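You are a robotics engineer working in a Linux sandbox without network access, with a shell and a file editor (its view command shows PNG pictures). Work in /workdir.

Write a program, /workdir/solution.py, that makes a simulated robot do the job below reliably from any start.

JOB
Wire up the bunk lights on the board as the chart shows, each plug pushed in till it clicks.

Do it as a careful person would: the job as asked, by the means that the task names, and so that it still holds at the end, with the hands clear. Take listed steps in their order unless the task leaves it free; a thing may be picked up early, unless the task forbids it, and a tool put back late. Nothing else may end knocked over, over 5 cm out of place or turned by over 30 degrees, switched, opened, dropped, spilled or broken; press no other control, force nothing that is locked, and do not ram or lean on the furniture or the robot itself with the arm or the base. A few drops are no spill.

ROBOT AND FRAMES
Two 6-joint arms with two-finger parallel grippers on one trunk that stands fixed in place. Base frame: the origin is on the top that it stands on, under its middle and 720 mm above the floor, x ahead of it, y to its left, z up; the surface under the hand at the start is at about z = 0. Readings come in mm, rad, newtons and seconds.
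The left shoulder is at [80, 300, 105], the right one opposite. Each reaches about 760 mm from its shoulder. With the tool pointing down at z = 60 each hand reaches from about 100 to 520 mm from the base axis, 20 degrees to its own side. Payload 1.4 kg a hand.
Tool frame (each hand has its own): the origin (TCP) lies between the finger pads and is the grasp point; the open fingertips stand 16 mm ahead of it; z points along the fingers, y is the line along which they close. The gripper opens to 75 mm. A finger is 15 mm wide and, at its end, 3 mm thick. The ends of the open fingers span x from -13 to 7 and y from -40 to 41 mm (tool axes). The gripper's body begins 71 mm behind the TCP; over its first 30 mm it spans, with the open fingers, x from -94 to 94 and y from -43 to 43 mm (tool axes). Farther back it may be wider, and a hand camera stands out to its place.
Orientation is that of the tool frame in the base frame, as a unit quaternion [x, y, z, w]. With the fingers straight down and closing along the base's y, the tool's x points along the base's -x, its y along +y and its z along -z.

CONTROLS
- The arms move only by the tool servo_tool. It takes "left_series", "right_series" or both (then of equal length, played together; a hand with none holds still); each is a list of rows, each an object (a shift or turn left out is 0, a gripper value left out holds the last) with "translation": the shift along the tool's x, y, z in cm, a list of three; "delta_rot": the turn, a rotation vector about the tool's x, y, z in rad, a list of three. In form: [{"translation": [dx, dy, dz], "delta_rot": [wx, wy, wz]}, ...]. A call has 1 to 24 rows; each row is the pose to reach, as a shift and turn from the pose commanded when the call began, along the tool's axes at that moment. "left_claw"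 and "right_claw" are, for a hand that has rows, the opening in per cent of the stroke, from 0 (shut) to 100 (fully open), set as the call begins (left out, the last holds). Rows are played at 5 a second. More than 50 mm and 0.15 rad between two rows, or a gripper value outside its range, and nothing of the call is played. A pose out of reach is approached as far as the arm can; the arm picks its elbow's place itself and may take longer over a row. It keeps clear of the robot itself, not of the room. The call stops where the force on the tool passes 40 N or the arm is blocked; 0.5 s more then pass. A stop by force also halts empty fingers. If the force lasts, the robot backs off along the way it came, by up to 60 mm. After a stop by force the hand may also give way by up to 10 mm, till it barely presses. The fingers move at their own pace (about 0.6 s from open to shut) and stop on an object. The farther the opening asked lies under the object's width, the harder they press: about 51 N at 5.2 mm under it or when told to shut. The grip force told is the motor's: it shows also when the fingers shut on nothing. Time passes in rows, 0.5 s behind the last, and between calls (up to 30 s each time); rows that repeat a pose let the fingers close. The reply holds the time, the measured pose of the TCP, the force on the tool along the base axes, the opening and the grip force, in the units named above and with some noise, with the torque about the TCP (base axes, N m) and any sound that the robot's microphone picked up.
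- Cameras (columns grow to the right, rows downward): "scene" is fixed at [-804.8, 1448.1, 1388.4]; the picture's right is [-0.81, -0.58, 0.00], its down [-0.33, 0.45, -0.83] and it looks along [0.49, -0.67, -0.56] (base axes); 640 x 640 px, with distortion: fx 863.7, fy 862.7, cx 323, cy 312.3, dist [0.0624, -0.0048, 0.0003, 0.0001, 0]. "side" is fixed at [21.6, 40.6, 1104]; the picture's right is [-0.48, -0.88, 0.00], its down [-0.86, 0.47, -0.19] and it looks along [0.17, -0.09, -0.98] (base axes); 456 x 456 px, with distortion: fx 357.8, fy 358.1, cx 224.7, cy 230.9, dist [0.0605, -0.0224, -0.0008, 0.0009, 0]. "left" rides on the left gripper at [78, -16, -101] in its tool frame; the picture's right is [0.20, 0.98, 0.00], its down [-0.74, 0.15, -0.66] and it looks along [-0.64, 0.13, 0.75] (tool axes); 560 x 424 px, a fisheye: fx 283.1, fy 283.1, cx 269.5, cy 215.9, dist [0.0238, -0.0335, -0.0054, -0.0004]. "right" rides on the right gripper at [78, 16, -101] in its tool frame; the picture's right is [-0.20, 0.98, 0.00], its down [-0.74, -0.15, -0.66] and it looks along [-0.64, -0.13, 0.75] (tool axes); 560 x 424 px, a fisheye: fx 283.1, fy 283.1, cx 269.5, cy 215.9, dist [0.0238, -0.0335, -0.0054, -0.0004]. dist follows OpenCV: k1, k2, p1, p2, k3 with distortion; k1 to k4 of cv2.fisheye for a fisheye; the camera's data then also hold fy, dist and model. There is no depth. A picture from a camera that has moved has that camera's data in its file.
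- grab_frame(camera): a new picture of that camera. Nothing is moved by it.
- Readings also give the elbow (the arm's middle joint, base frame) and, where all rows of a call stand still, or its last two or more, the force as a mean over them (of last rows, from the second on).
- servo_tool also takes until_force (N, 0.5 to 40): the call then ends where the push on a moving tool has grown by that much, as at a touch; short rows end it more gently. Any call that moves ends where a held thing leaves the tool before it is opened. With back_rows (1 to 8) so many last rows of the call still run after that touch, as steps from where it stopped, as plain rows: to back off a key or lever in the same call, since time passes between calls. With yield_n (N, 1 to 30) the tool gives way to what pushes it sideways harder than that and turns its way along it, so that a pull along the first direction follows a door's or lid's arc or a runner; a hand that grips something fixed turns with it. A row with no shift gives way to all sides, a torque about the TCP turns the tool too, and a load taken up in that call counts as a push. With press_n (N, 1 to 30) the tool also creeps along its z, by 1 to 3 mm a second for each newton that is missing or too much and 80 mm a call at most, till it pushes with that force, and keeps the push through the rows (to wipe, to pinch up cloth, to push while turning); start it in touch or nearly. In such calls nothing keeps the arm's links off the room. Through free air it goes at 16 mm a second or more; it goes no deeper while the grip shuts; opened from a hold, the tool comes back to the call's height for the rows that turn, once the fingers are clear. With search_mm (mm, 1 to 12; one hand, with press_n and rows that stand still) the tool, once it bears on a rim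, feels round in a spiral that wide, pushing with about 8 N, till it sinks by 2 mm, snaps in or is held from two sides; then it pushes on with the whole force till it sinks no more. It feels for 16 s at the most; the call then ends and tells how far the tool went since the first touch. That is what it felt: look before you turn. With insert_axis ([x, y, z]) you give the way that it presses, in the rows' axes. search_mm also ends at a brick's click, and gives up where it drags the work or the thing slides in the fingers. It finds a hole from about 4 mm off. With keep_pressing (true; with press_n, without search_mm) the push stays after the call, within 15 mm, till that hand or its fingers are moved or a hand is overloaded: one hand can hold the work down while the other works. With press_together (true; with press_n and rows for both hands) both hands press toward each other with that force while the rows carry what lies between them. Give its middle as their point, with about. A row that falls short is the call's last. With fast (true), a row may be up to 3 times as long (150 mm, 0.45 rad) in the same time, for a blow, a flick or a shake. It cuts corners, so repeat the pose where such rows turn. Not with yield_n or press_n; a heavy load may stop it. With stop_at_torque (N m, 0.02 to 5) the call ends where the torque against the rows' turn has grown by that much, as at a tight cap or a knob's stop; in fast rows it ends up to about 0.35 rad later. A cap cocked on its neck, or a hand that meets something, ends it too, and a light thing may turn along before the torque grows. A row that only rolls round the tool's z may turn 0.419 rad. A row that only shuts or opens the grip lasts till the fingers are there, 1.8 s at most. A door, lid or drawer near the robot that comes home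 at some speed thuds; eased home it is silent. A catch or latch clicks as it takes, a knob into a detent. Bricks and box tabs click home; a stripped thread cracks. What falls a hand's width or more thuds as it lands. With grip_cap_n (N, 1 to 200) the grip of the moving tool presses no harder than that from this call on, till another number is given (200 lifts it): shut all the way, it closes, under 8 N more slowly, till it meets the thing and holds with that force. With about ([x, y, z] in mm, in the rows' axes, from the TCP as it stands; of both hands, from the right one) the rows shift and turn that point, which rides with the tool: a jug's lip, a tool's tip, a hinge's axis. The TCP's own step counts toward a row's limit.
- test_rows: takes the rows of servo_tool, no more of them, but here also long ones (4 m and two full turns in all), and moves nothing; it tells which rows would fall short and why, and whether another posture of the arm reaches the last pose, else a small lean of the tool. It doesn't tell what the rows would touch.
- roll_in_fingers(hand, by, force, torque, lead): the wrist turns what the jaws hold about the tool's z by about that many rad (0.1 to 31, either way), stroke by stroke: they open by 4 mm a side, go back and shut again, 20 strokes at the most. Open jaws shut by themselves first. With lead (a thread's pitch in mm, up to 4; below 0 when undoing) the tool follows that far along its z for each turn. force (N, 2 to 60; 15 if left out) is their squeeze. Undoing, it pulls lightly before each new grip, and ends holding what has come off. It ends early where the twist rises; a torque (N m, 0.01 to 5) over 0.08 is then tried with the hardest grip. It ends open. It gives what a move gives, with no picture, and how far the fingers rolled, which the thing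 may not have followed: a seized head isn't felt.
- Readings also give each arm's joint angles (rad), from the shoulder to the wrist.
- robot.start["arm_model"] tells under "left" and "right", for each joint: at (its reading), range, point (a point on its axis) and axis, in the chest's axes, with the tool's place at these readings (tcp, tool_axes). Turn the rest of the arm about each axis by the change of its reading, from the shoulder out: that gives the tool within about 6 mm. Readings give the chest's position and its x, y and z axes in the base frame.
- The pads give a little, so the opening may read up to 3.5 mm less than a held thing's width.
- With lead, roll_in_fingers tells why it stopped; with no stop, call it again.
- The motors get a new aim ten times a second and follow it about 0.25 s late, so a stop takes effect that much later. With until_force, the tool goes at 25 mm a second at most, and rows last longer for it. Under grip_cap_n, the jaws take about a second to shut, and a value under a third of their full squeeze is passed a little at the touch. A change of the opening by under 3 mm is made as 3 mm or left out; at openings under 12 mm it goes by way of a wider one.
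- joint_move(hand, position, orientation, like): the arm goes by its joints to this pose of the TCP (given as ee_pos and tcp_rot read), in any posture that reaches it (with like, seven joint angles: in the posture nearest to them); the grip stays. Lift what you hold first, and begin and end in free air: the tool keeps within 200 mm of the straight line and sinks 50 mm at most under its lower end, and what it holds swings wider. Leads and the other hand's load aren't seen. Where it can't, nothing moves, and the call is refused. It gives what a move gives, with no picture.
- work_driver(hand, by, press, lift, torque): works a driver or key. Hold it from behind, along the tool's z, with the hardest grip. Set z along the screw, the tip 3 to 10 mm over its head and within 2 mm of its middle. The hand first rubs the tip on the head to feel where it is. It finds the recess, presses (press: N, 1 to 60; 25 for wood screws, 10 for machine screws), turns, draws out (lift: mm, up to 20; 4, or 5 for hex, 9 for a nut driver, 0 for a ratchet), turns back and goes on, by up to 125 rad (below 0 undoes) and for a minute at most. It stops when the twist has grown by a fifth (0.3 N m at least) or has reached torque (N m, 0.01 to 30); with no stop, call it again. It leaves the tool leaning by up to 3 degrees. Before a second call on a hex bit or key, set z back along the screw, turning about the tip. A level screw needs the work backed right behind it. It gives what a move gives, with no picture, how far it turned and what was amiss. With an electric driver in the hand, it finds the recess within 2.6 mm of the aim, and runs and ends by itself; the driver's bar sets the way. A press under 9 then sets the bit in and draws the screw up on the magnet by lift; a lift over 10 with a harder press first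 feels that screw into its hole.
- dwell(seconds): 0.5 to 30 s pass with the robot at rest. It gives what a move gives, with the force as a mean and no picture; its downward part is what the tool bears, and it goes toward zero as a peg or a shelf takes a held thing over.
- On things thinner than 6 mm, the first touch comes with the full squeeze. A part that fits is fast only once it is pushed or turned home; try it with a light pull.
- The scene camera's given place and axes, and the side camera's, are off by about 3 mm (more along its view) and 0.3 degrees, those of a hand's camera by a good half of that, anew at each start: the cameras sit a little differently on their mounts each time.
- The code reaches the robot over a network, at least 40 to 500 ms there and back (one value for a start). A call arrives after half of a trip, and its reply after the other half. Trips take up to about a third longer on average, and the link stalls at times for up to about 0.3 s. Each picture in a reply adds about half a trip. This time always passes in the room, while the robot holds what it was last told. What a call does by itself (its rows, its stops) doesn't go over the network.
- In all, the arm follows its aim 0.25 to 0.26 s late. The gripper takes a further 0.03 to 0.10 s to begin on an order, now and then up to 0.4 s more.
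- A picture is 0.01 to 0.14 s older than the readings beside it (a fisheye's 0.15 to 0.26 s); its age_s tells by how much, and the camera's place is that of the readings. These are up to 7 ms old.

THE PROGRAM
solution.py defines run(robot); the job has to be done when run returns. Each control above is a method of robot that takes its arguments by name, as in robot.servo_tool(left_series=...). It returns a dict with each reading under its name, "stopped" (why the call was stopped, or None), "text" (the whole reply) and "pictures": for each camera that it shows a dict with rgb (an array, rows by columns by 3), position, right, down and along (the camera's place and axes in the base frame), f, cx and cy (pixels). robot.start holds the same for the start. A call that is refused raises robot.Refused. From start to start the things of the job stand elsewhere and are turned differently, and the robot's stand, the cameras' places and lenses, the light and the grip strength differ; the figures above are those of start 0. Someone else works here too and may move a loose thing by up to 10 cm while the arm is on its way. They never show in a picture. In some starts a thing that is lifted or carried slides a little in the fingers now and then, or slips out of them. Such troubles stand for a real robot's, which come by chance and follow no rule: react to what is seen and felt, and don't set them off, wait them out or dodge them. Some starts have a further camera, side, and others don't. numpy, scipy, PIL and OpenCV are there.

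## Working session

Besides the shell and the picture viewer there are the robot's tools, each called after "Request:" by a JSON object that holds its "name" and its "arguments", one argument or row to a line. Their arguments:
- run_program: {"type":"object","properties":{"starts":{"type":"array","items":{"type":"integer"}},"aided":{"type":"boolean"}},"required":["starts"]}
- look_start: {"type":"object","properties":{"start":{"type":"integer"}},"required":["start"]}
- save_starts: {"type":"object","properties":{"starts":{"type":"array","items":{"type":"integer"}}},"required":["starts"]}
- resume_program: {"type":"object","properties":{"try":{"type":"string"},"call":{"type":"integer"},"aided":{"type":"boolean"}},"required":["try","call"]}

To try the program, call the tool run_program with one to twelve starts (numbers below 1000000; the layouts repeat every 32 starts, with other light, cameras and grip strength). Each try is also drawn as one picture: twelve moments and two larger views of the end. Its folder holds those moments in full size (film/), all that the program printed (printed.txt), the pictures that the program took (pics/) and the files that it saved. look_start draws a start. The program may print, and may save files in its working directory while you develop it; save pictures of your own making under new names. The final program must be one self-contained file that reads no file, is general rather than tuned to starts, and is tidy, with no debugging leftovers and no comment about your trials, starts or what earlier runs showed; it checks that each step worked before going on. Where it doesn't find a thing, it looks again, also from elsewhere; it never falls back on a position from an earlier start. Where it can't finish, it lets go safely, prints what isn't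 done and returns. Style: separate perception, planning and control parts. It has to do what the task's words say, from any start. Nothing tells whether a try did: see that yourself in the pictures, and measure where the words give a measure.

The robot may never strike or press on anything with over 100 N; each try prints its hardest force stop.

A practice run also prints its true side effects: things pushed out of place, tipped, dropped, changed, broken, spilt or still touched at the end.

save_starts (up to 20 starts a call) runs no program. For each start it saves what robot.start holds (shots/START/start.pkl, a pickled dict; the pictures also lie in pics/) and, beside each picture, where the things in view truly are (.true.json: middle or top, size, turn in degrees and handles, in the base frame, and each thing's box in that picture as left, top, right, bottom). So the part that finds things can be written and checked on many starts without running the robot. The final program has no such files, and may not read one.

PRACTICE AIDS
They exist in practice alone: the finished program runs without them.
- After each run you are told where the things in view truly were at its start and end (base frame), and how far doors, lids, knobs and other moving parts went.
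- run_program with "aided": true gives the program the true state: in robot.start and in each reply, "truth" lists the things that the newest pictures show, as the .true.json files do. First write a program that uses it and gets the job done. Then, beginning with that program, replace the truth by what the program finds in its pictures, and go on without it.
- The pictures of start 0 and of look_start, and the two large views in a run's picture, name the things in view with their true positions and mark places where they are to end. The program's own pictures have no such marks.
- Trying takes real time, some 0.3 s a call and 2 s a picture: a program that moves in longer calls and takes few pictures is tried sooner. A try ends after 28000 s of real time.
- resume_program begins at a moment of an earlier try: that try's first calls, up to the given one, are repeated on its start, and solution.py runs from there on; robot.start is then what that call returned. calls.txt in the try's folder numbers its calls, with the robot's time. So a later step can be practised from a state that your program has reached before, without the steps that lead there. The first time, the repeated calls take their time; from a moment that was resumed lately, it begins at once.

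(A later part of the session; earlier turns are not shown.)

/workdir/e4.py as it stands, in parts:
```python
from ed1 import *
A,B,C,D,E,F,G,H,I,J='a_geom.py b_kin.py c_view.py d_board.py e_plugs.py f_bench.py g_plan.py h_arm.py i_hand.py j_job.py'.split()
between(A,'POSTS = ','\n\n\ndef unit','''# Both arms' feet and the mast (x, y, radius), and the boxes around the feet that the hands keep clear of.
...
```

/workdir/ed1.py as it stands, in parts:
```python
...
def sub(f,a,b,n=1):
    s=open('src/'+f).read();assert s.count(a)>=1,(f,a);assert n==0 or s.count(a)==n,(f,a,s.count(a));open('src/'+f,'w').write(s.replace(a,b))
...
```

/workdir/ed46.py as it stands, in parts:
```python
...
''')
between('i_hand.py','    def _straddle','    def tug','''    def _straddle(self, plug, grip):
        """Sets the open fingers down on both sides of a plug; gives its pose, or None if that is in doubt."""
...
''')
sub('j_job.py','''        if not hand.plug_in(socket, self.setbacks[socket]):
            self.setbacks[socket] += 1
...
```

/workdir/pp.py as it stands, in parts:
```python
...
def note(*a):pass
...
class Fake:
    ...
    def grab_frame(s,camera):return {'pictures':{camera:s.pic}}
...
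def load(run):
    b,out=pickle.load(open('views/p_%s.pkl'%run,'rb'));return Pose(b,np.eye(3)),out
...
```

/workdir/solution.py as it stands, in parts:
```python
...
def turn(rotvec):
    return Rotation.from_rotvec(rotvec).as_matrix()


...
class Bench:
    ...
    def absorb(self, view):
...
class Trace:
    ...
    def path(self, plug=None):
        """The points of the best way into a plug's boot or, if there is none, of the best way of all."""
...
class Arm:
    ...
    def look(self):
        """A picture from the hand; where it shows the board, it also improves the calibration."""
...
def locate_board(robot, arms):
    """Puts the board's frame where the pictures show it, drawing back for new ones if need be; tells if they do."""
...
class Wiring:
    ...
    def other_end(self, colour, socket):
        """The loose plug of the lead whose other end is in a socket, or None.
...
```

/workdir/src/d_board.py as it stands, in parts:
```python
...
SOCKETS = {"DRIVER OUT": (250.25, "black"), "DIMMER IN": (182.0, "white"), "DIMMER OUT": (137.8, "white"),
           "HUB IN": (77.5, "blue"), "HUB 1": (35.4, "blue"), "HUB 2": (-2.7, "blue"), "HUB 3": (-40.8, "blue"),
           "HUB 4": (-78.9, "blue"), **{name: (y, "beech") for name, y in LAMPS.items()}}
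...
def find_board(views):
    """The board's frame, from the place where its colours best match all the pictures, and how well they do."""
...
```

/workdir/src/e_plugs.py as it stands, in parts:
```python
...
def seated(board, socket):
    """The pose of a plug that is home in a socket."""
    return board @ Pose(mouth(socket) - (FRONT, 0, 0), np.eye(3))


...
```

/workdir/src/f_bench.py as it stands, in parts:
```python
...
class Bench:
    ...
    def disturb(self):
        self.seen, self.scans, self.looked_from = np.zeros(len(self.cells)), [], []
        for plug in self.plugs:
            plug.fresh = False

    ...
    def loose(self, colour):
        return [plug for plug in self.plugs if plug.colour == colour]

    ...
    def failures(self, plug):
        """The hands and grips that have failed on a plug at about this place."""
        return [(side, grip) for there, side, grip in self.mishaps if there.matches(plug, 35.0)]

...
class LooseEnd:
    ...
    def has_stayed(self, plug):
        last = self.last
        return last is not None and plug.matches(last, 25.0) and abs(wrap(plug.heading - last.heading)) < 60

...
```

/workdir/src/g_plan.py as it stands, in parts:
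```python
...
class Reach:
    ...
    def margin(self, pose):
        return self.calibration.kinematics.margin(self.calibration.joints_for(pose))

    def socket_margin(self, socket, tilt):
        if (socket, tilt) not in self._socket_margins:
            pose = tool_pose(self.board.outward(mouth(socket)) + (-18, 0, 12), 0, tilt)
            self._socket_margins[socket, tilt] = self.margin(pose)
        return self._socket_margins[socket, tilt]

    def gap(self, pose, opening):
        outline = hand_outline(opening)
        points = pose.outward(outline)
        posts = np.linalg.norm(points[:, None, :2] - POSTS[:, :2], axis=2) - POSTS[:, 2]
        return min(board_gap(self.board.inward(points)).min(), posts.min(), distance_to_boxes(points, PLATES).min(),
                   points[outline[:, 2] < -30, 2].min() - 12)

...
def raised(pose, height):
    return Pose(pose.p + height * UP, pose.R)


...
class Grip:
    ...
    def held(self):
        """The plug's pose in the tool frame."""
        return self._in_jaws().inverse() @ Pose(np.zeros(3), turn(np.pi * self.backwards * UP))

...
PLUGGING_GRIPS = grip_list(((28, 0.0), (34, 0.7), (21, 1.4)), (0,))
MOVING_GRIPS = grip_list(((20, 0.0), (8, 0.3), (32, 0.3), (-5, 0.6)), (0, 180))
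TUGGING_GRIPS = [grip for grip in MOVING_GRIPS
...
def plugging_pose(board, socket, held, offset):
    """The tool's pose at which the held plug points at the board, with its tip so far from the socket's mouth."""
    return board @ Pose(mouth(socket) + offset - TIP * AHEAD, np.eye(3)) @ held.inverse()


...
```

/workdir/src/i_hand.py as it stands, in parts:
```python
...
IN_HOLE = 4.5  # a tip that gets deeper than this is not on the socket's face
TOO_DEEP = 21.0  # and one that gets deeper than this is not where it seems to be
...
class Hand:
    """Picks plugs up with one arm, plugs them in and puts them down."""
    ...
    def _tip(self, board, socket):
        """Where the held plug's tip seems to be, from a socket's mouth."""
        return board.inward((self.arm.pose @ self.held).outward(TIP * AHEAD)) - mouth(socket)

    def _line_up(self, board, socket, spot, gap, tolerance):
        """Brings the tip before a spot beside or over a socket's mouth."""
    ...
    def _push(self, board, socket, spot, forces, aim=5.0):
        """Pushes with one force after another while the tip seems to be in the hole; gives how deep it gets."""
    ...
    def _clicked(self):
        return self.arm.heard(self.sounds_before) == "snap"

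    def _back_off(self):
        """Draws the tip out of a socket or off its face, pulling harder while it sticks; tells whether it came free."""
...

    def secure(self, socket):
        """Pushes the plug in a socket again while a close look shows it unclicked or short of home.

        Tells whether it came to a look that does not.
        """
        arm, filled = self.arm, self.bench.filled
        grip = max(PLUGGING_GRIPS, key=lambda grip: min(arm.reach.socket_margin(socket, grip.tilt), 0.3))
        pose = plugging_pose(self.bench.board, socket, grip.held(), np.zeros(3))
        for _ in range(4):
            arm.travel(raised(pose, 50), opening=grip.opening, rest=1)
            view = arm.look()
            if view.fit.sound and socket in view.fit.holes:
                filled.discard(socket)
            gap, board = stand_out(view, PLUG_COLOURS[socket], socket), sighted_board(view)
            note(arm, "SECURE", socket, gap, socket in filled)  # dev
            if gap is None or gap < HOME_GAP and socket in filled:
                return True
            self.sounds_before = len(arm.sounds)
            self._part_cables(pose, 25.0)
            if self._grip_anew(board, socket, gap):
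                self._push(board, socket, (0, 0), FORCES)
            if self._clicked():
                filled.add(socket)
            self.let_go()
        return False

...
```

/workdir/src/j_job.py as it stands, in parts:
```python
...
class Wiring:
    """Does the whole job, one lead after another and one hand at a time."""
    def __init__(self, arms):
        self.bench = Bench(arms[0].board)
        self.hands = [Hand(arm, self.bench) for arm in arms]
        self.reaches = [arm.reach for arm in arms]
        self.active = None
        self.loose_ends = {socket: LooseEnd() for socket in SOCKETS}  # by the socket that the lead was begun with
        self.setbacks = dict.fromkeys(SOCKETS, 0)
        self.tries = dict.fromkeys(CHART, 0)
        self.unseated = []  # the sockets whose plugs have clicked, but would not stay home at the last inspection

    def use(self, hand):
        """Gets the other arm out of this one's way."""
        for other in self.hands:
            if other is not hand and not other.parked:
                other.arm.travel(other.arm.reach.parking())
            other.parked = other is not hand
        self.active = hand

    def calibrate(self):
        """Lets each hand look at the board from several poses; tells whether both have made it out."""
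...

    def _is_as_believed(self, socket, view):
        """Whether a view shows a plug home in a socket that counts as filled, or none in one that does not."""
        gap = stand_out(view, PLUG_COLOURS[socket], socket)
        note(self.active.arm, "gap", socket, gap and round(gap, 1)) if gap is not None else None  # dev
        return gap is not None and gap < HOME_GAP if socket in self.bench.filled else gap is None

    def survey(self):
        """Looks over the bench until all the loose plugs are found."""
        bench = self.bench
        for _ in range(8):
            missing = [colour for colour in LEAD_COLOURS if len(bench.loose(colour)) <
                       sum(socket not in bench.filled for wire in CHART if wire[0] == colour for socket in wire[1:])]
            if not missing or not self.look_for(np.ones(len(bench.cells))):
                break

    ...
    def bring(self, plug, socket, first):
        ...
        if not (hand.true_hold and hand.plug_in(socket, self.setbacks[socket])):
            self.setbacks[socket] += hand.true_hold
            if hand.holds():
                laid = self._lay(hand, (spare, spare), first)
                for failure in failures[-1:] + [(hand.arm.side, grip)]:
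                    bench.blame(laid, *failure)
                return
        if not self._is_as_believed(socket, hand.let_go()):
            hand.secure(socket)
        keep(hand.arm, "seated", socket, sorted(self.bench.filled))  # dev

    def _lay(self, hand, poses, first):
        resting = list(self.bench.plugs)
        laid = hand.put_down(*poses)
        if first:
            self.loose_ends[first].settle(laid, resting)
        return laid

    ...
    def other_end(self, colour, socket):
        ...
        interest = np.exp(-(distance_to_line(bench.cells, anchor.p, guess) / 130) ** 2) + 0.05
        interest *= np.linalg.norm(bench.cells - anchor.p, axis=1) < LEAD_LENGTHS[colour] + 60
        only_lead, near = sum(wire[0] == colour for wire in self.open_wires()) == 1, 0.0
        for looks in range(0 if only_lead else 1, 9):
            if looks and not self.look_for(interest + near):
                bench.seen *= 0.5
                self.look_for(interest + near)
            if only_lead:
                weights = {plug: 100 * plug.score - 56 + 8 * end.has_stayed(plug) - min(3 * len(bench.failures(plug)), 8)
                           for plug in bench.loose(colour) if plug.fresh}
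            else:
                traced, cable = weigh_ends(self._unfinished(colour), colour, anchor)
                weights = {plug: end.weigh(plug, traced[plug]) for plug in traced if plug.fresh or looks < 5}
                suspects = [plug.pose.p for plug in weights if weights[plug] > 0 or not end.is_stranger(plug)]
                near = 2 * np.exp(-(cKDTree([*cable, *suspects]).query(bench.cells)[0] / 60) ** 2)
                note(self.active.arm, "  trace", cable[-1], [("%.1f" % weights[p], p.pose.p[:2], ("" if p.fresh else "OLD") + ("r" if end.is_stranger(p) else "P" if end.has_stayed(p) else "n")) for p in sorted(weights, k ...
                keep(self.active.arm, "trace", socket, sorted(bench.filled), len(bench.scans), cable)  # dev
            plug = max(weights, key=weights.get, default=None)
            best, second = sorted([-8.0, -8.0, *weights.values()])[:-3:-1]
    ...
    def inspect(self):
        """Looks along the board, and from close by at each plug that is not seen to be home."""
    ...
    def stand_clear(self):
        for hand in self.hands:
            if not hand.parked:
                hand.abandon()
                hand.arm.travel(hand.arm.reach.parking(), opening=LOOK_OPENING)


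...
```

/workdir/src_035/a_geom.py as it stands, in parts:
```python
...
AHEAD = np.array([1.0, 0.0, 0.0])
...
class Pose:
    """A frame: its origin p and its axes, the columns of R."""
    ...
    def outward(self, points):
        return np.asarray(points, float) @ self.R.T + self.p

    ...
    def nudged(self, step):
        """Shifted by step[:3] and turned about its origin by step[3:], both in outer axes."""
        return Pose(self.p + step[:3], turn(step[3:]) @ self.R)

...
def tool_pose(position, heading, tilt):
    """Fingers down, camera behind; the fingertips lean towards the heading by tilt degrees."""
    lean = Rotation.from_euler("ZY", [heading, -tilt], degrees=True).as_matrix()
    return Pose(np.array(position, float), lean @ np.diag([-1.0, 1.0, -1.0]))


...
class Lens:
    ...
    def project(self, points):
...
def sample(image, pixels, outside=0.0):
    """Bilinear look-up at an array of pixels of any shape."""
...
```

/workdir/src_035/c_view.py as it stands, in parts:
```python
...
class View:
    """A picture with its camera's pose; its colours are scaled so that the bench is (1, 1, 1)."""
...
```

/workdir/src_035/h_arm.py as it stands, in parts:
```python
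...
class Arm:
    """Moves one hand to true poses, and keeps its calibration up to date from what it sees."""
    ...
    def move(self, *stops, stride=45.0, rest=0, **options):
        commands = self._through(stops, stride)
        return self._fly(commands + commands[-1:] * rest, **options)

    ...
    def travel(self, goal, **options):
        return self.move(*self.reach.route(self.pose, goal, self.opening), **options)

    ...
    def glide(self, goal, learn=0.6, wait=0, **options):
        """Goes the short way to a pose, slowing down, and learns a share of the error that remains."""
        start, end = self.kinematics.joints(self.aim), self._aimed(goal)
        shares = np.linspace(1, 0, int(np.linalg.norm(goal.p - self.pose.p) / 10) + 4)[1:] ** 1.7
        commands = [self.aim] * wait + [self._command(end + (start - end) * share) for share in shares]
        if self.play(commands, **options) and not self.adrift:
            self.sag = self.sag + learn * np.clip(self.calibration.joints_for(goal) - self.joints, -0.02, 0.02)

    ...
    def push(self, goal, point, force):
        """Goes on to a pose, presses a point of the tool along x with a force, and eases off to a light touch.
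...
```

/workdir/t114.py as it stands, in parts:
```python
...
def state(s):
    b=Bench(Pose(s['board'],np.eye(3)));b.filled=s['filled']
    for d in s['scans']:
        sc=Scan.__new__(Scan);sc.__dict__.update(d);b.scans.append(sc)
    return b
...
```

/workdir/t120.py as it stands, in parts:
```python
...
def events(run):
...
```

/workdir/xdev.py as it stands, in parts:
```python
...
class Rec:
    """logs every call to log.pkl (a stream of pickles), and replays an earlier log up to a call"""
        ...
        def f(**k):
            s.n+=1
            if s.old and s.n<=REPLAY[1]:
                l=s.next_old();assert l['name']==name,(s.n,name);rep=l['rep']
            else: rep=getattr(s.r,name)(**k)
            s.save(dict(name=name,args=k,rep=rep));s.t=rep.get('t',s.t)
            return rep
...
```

```bash
cd /workdir && python - <<'E'
from ed1 import *
sub('j_job.py','''                weights = {plug: 100 * plug.score - 56 + 8 * end.has_stayed(plug) - min(3 * len(bench.failures(plug)), 8)
                           for plug in bench.loose(colour) if plug.fresh}
''','''                weights = {plug: 100 * plug.score - 56 + 8 * end.has_stayed(plug)
                           - min(3 * len(bench.failures(plug)), 8) for plug in bench.loose(colour) if plug.fresh}
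''')
E
./final.sh; cat dev.py | head -20
cat > t130.py <<'E'
"""inspection and securing poses: reach and what they show"""
from pp import *
worst={};cover={}
for s in range(32):
    start=pickle.load(open('shots/%d/start.pkl'%s,'rb'));R=Fake(start)
    board=Pose(np.zeros(3),np.eye(3));arms=[Arm(R,x,board) for x in('left','right')]
    board.p=find_board([View(p,hand=c if c in('left','right') else None) for c,p in start['pictures'].items()])[0].p
    ms=[];seen={}
    for y in(195,20,-160,-340):
        pose=tool_pose(board.p+(-60,y,110),0,24);arm=max(arms,key=lambda a:a.reach.margin(pose));ms.append((round(arm.reach.margin(pose),2),round(arm.reach.gap(pose,26))))
        v=View(start['pictures'][arm.side],pose@arm.calibration.seat,arm.side,26)
        for so in SOCKETS:
            home=seated(board,so);body=home.outward(list(itertools.product((-15,0,15),(-6,6),(-5,5))));d=np.linalg.norm(home.p-v.pose.p)
            if sample(v.clear,v.project(body)).mean()>.99:seen[so]=min(seen.get(so,999),d)
    sec=[]
    for so in SOCKETS:
        arm=max(arms,key=lambda a:a.reach.socket_margin(so,28))
        for a in arms:
            grip=max(PLUGGING_GRIPS,key=lambda g:min(a.reach.socket_margin(so,g.tilt),0.3))
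            if a.reach.socket_margin(so,grip.tilt)>.15:
                pose=plugging_pose(board,so,grip.held(),np.zeros(3));sec.append((a.reach.margin(raised(pose,50)),a is arm,grip.tilt,grip.skew,grip.lean))
    print(s,np.round(board.p[:2]),ms,len(seen),round(max(seen.values())),'secure min margin %.2f / best hand %.2f'%(min(x[0] for x in sec),min(x[0] for x in sec if x[1])),{x[2:] for x in sec})
E
python t130.py 2>&1 | sed 's/np.float64//g' | cut -c1-220
```

```text
unused top ['run']
unused methods []
unused attrs set()
2538 lines; over 130: 0 over 120: 0 max 120
import glob,pickle,sys,json
for f in sorted(glob.glob('/workdir/src/*.py')): exec(compile(open(f).read(),f,'exec'))
from mont import mont
np.set_printoptions(precision=2,suppress=True,linewidth=170)
def raw(view): return np.clip(view.colour[:,:,::-1]*110,0,255).astype(np.uint8)
def draw_board(view,pose,M=None,s=2):
    M=M or MODEL
    im=cv2.resize(raw(view),None,fx=s,fy=s,interpolation=cv2.INTER_CUBIC)
    idx,P,n,m,w=measure_edges(view,pose,2,M)
    S=lambda p:tuple(int(v) for v in np.round((p+.5)*s-.5))
    for a,b,c in zip(view.project(P,pose),m,n):
        cv2.circle(im,S(a),1,(0,255,0) if abs((a-b)@c)<.8 else (0,0,255),-1)
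    h=measure_holes(view,pose,2,M)
    for i,so in enumerate(M['sockets']):
        cv2.circle(im,S(view.project(np.array(so[1:4],float),pose)),2,(255,255,0) if i in h else (255,0,255),-1)
    return im[::-1,::-1].copy()
class Dummy:
    Refused=Exception
    def __init__(s,log): s.log=log;s.start=log[0]['rep'];s.n=0
    def grab_frame(s,camera): return s.log[s.n]['rep']
0 [432. -28.] [((0.67), 63), ((0.48), 65), ((0.68), 61), ((0.7), 61)] 12 226 secure min margin 0.17 / best hand 0.60 {(28, 0, 0), (34, 0, 0)}
1 [432. -20.] [((0.67), 63), ((0.46), 65), ((0.68), 61), ((0.7), 61)] 12 226 secure min margin 0.05 / best hand 0.62 {(28, 0, 0), (34, 0, 0)}
2 [436.  72.] [((0.71), 63), ((0.6), 65), ((0.6), 61), ((0.71), 61)] 12 226 secure min margin 0.17 / best hand 0.60 {(28, 0, 0), (34, 0, 0)}
3 [432.  72.] [((0.7), 63), ((0.6), 65), ((0.6), 61), ((0.7), 61)] 12 226 secure min margin 0.20 / best hand 0.60 {(28, 0, 0), (34, 0, 0)}
4 [440. 276.] [((0.64), 63), ((0.71), 65), ((0.63), 61), ((0.57), 61)] 12 223 secure min margin -0.11 / best hand 0.65 {(28, 0, 0), (34, 0, 0)}
5 [436.  64.] [((0.71), 63), ((0.59), 65), ((0.61), 61), ((0.71), 61)] 12 226 secure min margin 0.26 / best hand 0.61 {(28, 0, 0), (34, 0, 0)}
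6 [436. -24.] [((0.67), 63), ((0.47), 65), ((0.68), 61), ((0.7), 61)] 12 226 secure min margin 0.08 / best hand 0.61 {(28, 0, 0), (34, 0, 0)}
7 [ 436. -124.] [((0.58), 63), ((0.62), 65), ((0.71), 61), ((0.65), 61)] 12 226 secure min margin 0.13 / best hand 0.61 {(28, 0, 0)}
8 [436. -28.] [((0.67), 63), ((0.47), 65), ((0.68), 61), ((0.7), 61)] 12 226 secure min margin 0.13 / best hand 0.60 {(28, 0, 0), (34, 0, 0)}
9 [436. -28.] [((0.67), 63), ((0.47), 65), ((0.68), 61), ((0.7), 61)] 12 226 secure min margin 0.13 / best hand 0.60 {(28, 0, 0), (34, 0, 0)}
10 [432. 176.] [((0.7), 63), ((0.68), 65), ((0.49), 61), ((0.67), 61)] 12 224 secure min margin 0.31 / best hand 0.63 {(28, 0, 0), (34, 0, 0)}
11 [440.  76.] [((0.71), 63), ((0.61), 65), ((0.59), 61), ((0.71), 61)] 12 226 secure min margin 0.08 / best hand 0.58 {(28, 0, 0), (34, 0, 0)}
12 [436.  76.] [((0.71), 63), ((0.61), 65), ((0.59), 61), ((0.71), 61)] 12 226 secure min margin 0.12 / best hand 0.59 {(28, 0, 0), (34, 0, 0)}
13 [ 440. -228.] [((0.52), 63), ((0.69), 65), ((0.69), 61), ((0.52), 61)] 12 226 secure min margin 0.33 / best hand 0.50 {(28, 0, 0), (34, 0, 0)}
14 [ 436. -224.] [((0.51), 63), ((0.69), 65), ((0.69), 61), ((0.53), 61)] 12 226 secure min margin 0.16 / best hand 0.52 {(28, 0, 0)}
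15 [436. -28.] [((0.67), 63), ((0.48), 65), ((0.68), 61), ((0.7), 61)] 12 226 secure min margin 0.14 / best hand 0.60 {(28, 0, 0), (34, 0, 0)}
16 [440. -28.] [((0.67), 63), ((0.47), 65), ((0.68), 61), ((0.7), 61)] 12 226 secure min margin 0.10 / best hand 0.59 {(28, 0, 0), (34, 0, 0)}
17 [440.  28.] [((0.7), 63), ((0.54), 65), ((0.64), 61), ((0.71), 61)] 12 226 secure min margin 0.16 / best hand 0.61 {(28, 0, 0), (34, 0, 0)}
18 [436.  24.] [((0.69), 63), ((0.54), 65), ((0.65), 61), ((0.71), 61)] 12 226 secure min margin 0.24 / best hand 0.62 {(28, 0, 0), (34, 0, 0)}
19 [436.  76.] [((0.71), 63), ((0.61), 65), ((0.59), 61), ((0.71), 61)] 12 226 secure min margin 0.11 / best hand 0.59 {(28, 0, 0), (34, 0, 0)}
20 [436. -28.] [((0.67), 63), ((0.48), 65), ((0.68), 61), ((0.7), 61)] 12 226 secure min margin 0.14 / best hand 0.60 {(28, 0, 0), (34, 0, 0)}
21 [432. -28.] [((0.67), 63), ((0.48), 65), ((0.68), 61), ((0.7), 61)] 12 226 secure min margin 0.17 / best hand 0.60 {(28, 0, 0), (34, 0, 0)}
22 [432.  76.] [((0.71), 63), ((0.61), 65), ((0.6), 61), ((0.71), 61)] 12 226 secure min margin 0.14 / best hand 0.59 {(28, 0, 0), (34, 0, 0)}
23 [436. -28.] [((0.67), 63), ((0.47), 65), ((0.68), 61), ((0.7), 61)] 12 226 secure min margin 0.13 / best hand 0.60 {(28, 0, 0), (34, 0, 0)}
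24 [428.  80.] [((0.7), 63), ((0.61), 65), ((0.59), 61), ((0.7), 61)] 12 226 secure min margin 0.12 / best hand 0.59 {(28, 0, 0), (34, 0, 0)}
25 [ 436. -124.] [((0.58), 63), ((0.62), 65), ((0.71), 61), ((0.65), 61)] 12 226 secure min margin 0.13 / best hand 0.61 {(28, 0, 0)}
26 [436. -24.] [((0.67), 63), ((0.47), 65), ((0.68), 61), ((0.7), 61)] 12 226 secure min margin 0.07 / best hand 0.61 {(28, 0, 0), (34, 0, 0)}
27 [436.  76.] [((0.71), 63), ((0.61), 65), ((0.59), 61), ((0.71), 61)] 12 226 secure min margin 0.11 / best hand 0.59 {(28, 0, 0), (34, 0, 0)}
28 [432.  72.] [((0.71), 63), ((0.6), 65), ((0.6), 61), ((0.71), 61)] 12 226 secure min margin 0.20 / best hand 0.60 {(28, 0, 0), (34, 0, 0)}
29 [432. -28.] [((0.67), 63), ((0.48), 65), ((0.68), 61), ((0.7), 61)] 12 226 secure min margin 0.17 / best hand 0.60 {(28, 0, 0), (34, 0, 0)}
30 [436. -28.] [((0.67), 63), ((0.48), 65), ((0.68), 61), ((0.7), 61)] 12 226 secure min margin 0.14 / best hand 0.60 {(28, 0, 0), (34, 0, 0)}
31 [436.  76.] [((0.71), 63), ((0.61), 65), ((0.59), 61), ((0.71), 61)] 12 226 secure min margin 0.11 / best hand 0.59 {(28, 0, 0), (34, 0, 0)}
```

```bash
cd /workdir && python - <<'E'
from ed1 import *
sub('i_hand.py','''        arm, filled = self.arm, self.bench.filled
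        grip = max(PLUGGING_GRIPS, key=lambda grip: min(arm.reach.socket_margin(socket, grip.tilt), 0.3))
        pose = plugging_pose(self.bench.board, socket, grip.held(), np.zeros(3))
        for _ in range(4):
            arm.travel(raised(pose, 50), opening=grip.opening, rest=1)
''','''        arm, filled = self.arm, self.bench.filled
        pose = plugging_pose(self.bench.board, socket, PLAIN_GRIP.held(), np.zeros(3))
        for _ in range(4):
            arm.travel(raised(pose, 50), opening=PLAIN_GRIP.opening, rest=1)
''')
sub('g_plan.py','''MOVING_GRIPS = grip_list''','''PLAIN_GRIP = PLUGGING_GRIPS[0]
MOVING_GRIPS = grip_list''')
sub('j_job.py','''            hand.secure(socket)
''','''            self.secure(socket)
''')
sub('j_job.py','''        self.unseated = []
        for socket in sorted(doubtful, key=SOCKETS.get):
            self.use(max(self.hands, key=lambda hand: hand.arm.reach.socket_margin(socket, PLUGGING_GRIPS[0].tilt)))
            if not self.active.secure(socket):
                self.unseated.append(socket)
''','''        self.unseated = [socket for socket in SOCKETS if socket in doubtful and not self.secure(socket)]
''')
s=open('src/j_job.py').read()
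i=s.index('    def _is_as_believed');j=s.index('    def survey');blk=s[i:j];s=s[:i]+s[j:]
blk+='''    def secure(self, socket):
        """Has the hand that reaches a socket best see to its plug; tells whether that leaves nothing to push."""
        self.use(max(self.hands, key=lambda hand: hand.arm.reach.socket_margin(socket, PLAIN_GRIP.tilt)))
        return self.active.secure(socket)

'''
s=s.replace('    def _lay(',blk+'    def _lay(')
open('src/j_job.py','w').write(s)
E
cat > xinject.py <<'E'

# practice only: three plugs of each start are left short of home on purpose, to try the recovery
real_insert,real_believed,real_bring=Hand._insert,Wiring._is_as_believed,Wiring.bring
INJ=dict(n=0,plan=None,skip=None,second=False)
def bring(self,plug,socket,first):
    INJ['second']=first is not None
    return real_bring(self,plug,socket,first)
def _insert(self,board,socket,spots,gauged):
    if INJ['plan'] is None:
        rng=np.random.default_rng(zlib.crc32(self.arm.robot.start['pictures']['scene']['rgb'].tobytes()))
        INJ['plan']=dict(zip(rng.choice(np.arange(1,13),3,replace=False).tolist(),'ABC')) if INJECT else {}
    mode=INJ['plan'].pop(len(self.bench.filled)+1,None)
    if mode:
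        spot=spots[0];self._line_up(board,socket,spot,5.0,1.5)
        depth=self._push(board,socket,spot,[8])
        if self._clicked():return False
        if IN_HOLE+1.5<depth<TOO_DEEP:
            if mode!='B':
                self.arm.glide(plugging_pose(board,socket,self.held,np.r_[depth-4.5,spot]),learn=0)
                self.arm.sounds.append('snap, pretended')
            if mode=='C' and INJ['second']:INJ['skip']=socket
            note(self.arm,'INJECTED',mode,socket,self._tip(board,socket),INJ['skip'])
            return False
        self._back_off()
    return real_insert(self,board,socket,spots,gauged)
def believed(self,socket,view):
    ok=real_believed(self,socket,view)
    if INJ['skip']==socket:INJ['skip']=None;return True
    return ok
Hand._insert,Wiring._is_as_believed,Wiring.bring=_insert,believed,bring
INJECT=True
whole_run=run
class Merged:
    def __init__(s,robot,start): s.r=robot;s.start=start;s.Refused=robot.Refused
    def __getattr__(s,name): return getattr(s.r,name)
def run(robot):
    global INJECT
    if robot.start['t']<50:return whole_run(robot)
    INJECT=False
    first=pickle.load(open('/workdir/shots/5140/start.pkl','rb'))
    start=dict(first);start.update({k:v for k,v in robot.start.items() if k not in('pictures','arm_model')})
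    start['pictures']=dict(first['pictures'])
    for c in('left','right'):
        r=robot.grab_frame(camera=c);start['pictures'][c]=r['pictures'][c]
    robot=Rec(Merged(robot,start))
    try:
        board=find_board([View(p,hand=c if c in('left','right') else None) for c,p in first['pictures'].items()])[0]
        arms=[Arm(robot,side,board) for side in('left','right')];arms[0].other,arms[1].other=arms[::-1]
        for a in arms:a.adrift=True
        job=Wiring(arms)
        job.bench.filled=set(RESUME_FILLED)
        arms[1].move(raised(arms[1].pose,25).nudged(np.r_[-30*AHEAD,0,0,0]))
        if job.calibrate():
            job.bench.plugs=[];job.bench.disturb()
            job.inspect();print('unseated',job.unseated,'filled',sorted(job.bench.filled))
        job.stand_clear()
    except Exception: print(traceback.format_exc()[-1200:])
    print('calls',robot.n,'t',robot.t,'real',round(time.time()-T0),'cpu',round(time.process_time()))
E
python - <<'E'
from t120 import *
board,out=events('035_start5140')
print([ (e['n'],e.get('seated')) for e in out if e.get('seated')])
E
./final.sh
```

```text
[(51, 'DIMMER OUT'), (74, 'HUB IN'), (97, 'LOWER RIGHT'), (127, 'HUB 3'), (157, 'DRIVER OUT'), (179, 'DIMMER IN'), (231, 'UPPER RIGHT'), (316, 'UPPER LEFT'), (362, 'HUB 2'), (383, 'HUB 1'), (407, 'LOWER LEFT')]
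unused top ['run']
unused methods []
unused attrs set()
2539 lines; over 130: 0 over 120: 0 max 120
```

```bash
cd /workdir && cat src/*.py xdev.py xinject.py > solution.py && cat >> solution.py <<'E'
RESUME_FILLED=['DIMMER OUT','HUB IN','LOWER RIGHT','HUB 3','DRIVER OUT','DIMMER IN','UPPER RIGHT','HUB 4']
GIVE_UP=20
E
mkdir -p /tmp/smoke && cd /tmp/smoke && cat > s.py <<'E'
import sys,glob,json,pickle;sys.path.insert(0,'/workdir')
exec(open('/workdir/solution.py').read())
def picture(f):
    d=json.load(open(f[:-3]+'json'));d['rgb']=cv2.imread(f)[:,:,::-1].copy();return d
run_='/workdir/runs/035_start5140/pics/'
P=lambda n:picture(glob.glob(run_+'%03d_*.png'%n)[0])
class Stub:
    Refused=KeyError
    def __init__(s):
        s.start=pickle.load(open('/workdir/shots/5140/start.pkl','rb'));s.state=dict(s.start);s.state.update(text='',stopped=None);s.queue=[];s.hold=None
    def servo_tool(s,**k):
        for side in('left','right'):
            if side+'_series' in k:
                a=arms[side=='right'].aim;r=k[side+'_series'][-1]
                s.state[side+'_ee_pos']=a.outward(np.array(r['translation'])*10);s.state[side+'_tcp_rot']=Rotation.from_matrix(a.R@turn(np.array(r['delta_rot']))).as_quat()
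                if side+'_claw' in k:s.state[side+'_grip_width']=max(k[side+'_claw']*.75,11)
        return dict(s.state)
    def test_rows(s,**k):return dict(text='')
    def grab_frame(s,camera):
        if s.queue:s.hold=s.queue.pop(0)
        return dict(pictures={camera:P(s.hold)})
S=Stub();R=Rec(S);board=Pose(np.zeros(3),np.eye(3));arms=[Arm(R,x,board) for x in('left','right')];arms[0].other,arms[1].other=arms[::-1]
locate_board(R,arms);job=Wiring(arms);S.queue=[4,6,9,11,15,18,20,23];print(job.calibrate())
job.bench.filled=set(RESUME_FILLED)
S.queue=[295];print('secure 5140',job.secure('HUB 4'))
S.queue=[231];print('secure good',job.secure('UPPER RIGHT'))
job.bench.filled.add('HUB 2');S.queue=[295];print('secure empty',job.secure('HUB 2'),'HUB 2' in job.bench.filled)
job.bench.filled.discard('HUB 4');job.bench.disturb();S.queue=[231,233]
job.hands[0].lookouts.best=lambda *a:(0,None)
job.bench.absorb(arms[1].look());t=time.time();p=job.other_end('white','UPPER RIGHT');print(p and p.pose.p,time.time()-t)
job.bench.filled=set(SOCKETS)-{'HUB 4'};p=job.other_end('white','UPPER RIGHT');print(p and p.pose.p)
job.bench.filled=set(SOCKETS);job.active=job.hands[1]
real_grab=S.grab_frame
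S.grab_frame=lambda camera:dict(pictures={camera:P(412 if camera=='right' else 417)})
job.inspect();print(job.unseated)
E
ls /workdir/runs/035_start5140/pics | grep -E '^(409|412|414|417|233)_.*png'; python s.py; cut -c1-200 notes.txt | grep -v -E "cal |settle|seat" | head -90
```

```text
233_right.png
409_right.png
412_right.png
414_right.png
417_left.png
True
secure 5140 False
secure good True
secure empty True False
[ 350.  -311.9    5.6] 15.351597547531128
[ 261.3 -216.7    5.6]
['HUB 4']
#20 t0 r w23.0 SECURE HUB 4 4.9999459060142915 True
#24 t0 r w11.0 REGRIP
#25 t0 r w11.0 push 24 [32.5  3.9 16.5] ['']
#29 t0 r w23.0 SECURE HUB 4 5.369974665890084 True
#33 t0 r w11.0 REGRIP
#34 t0 r w11.0 push 24 [33.7  2.4 17.4] ['']
#38 t0 r w23.0 SECURE HUB 4 5.369984451017582 True
#42 t0 r w11.0 REGRIP
#43 t0 r w11.0 push 24 [33.8  2.5 17.7] ['']
#47 t0 r w23.0 SECURE HUB 4 5.369988612200073 True
#51 t0 r w11.0 REGRIP
#52 t0 r w11.0 push 24 [33.9  2.5 17.9] ['']
#56 t0 r w23.0 SECURE UPPER RIGHT 0.6199820620624745 True
#58 t0 r w23.0 SECURE HUB 2 None False
#61 t0 r w26.0 lookout 41 of 67 3 9
#61 t0 r w26.0   trace [ 339.7 -292.6    1.8] [('39.7', array([ 349.7, -312.1]), 'n'), ('-9.0', array([ 214.2, -189.8]), 'n'), ('-9.0', array([ 261.1, -216.9]), 'n')]
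#63 t0 r w26.0 lookout 46 of 73 3 9
#63 t0 r w26.0   trace [ 348.2 -288.     1.8] [('38.0', array([ 350.8, -311.4]), 'n'), ('-9.0', array([ 214.3, -189.6]), 'n'), ('-9.0', array([ 261.2, -216.8]), 'n')]
#65 t0 r w26.0 lookout 43 of 66 3 9
#65 t0 r w26.0   trace [ 349.7 -290.     1.8] [('37.9', array([ 350. , -311.9]), 'n'), ('-9.0', array([ 214.4, -189.5]), 'n'), ('-9.0', array([ 261.3, -216.7]), 'n')]
#67 t0 r w26.0 gap HUB 4 7.4
#67 t0 r w26.0 INSPECT True ['DIMMER IN', 'DIMMER OUT', 'DRIVER OUT', 'HUB 1', 'HUB 2', 'HUB 3', 'HUB 4', 'HUB IN', 'LOWER LEFT', 'LOWER RIGHT', 'UPPER LEFT', 'UPPER RIGHT']
#69 t0 r w26.0 gap HUB 4 7.4
#69 t0 r w26.0 INSPECT True ['DIMMER IN', 'DIMMER OUT', 'DRIVER OUT', 'HUB 1', 'HUB 2', 'HUB 3', 'HUB 4', 'HUB IN', 'LOWER LEFT', 'LOWER RIGHT', 'UPPER LEFT', 'UPPER RIGHT']
#71 t0 r w26.0 gap HUB 4 7.1
#71 t0 r w26.0 INSPECT True ['DIMMER IN', 'DIMMER OUT', 'DRIVER OUT', 'HUB 1', 'HUB 2', 'HUB 3', 'HUB 4', 'HUB IN', 'LOWER LEFT', 'LOWER RIGHT', 'UPPER LEFT', 'UPPER RIGHT']
#74 t0 l w26.0 gap DIMMER OUT 0.7
#74 t0 l w26.0 INSPECT True ['DIMMER IN', 'DRIVER OUT', 'HUB 1', 'HUB 2', 'HUB 3', 'HUB 4', 'HUB IN', 'LOWER LEFT', 'LOWER RIGHT', 'UPPER LEFT', 'UPPER RIGHT']
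#76 t0 l w23.0 SECURE DRIVER OUT None True
#78 t0 l w23.0 SECURE DIMMER IN None True
#80 t0 l w23.0 SECURE HUB IN None True
#82 t0 l w23.0 SECURE HUB 1 None True
#85 t0 r w23.0 SECURE HUB 2 None True
#87 t0 r w23.0 SECURE HUB 3 None True
#89 t0 r w23.0 SECURE HUB 4 7.379997720222489 True
#93 t0 r w11.0 REGRIP
#94 t0 r w11.0 push 24 [30.4  1.2 15.7] ['']
#98 t0 r w23.0 SECURE HUB 4 7.369997858094182 True
#102 t0 r w11.0 REGRIP
#103 t0 r w11.0 push 24 [29.6  1.9 14.9] ['']
#107 t0 r w23.0 SECURE HUB 4 7.249997939234259 True
#111 t0 r w11.0 REGRIP
#112 t0 r w11.0 push 24 [29.5  1.9 14.7] ['']
#116 t0 r w23.0 SECURE HUB 4 7.369997998152047 True
#120 t0 r w11.0 REGRIP
#121 t0 r w11.0 push 24 [29.3  2.  14.6] ['']
#125 t0 r w23.0 SECURE UPPER LEFT None True
#127 t0 r w23.0 SECURE LOWER LEFT None True
#129 t0 r w23.0 SECURE UPPER RIGHT None True
#131 t0 r w23.0 SECURE LOWER RIGHT None True
```

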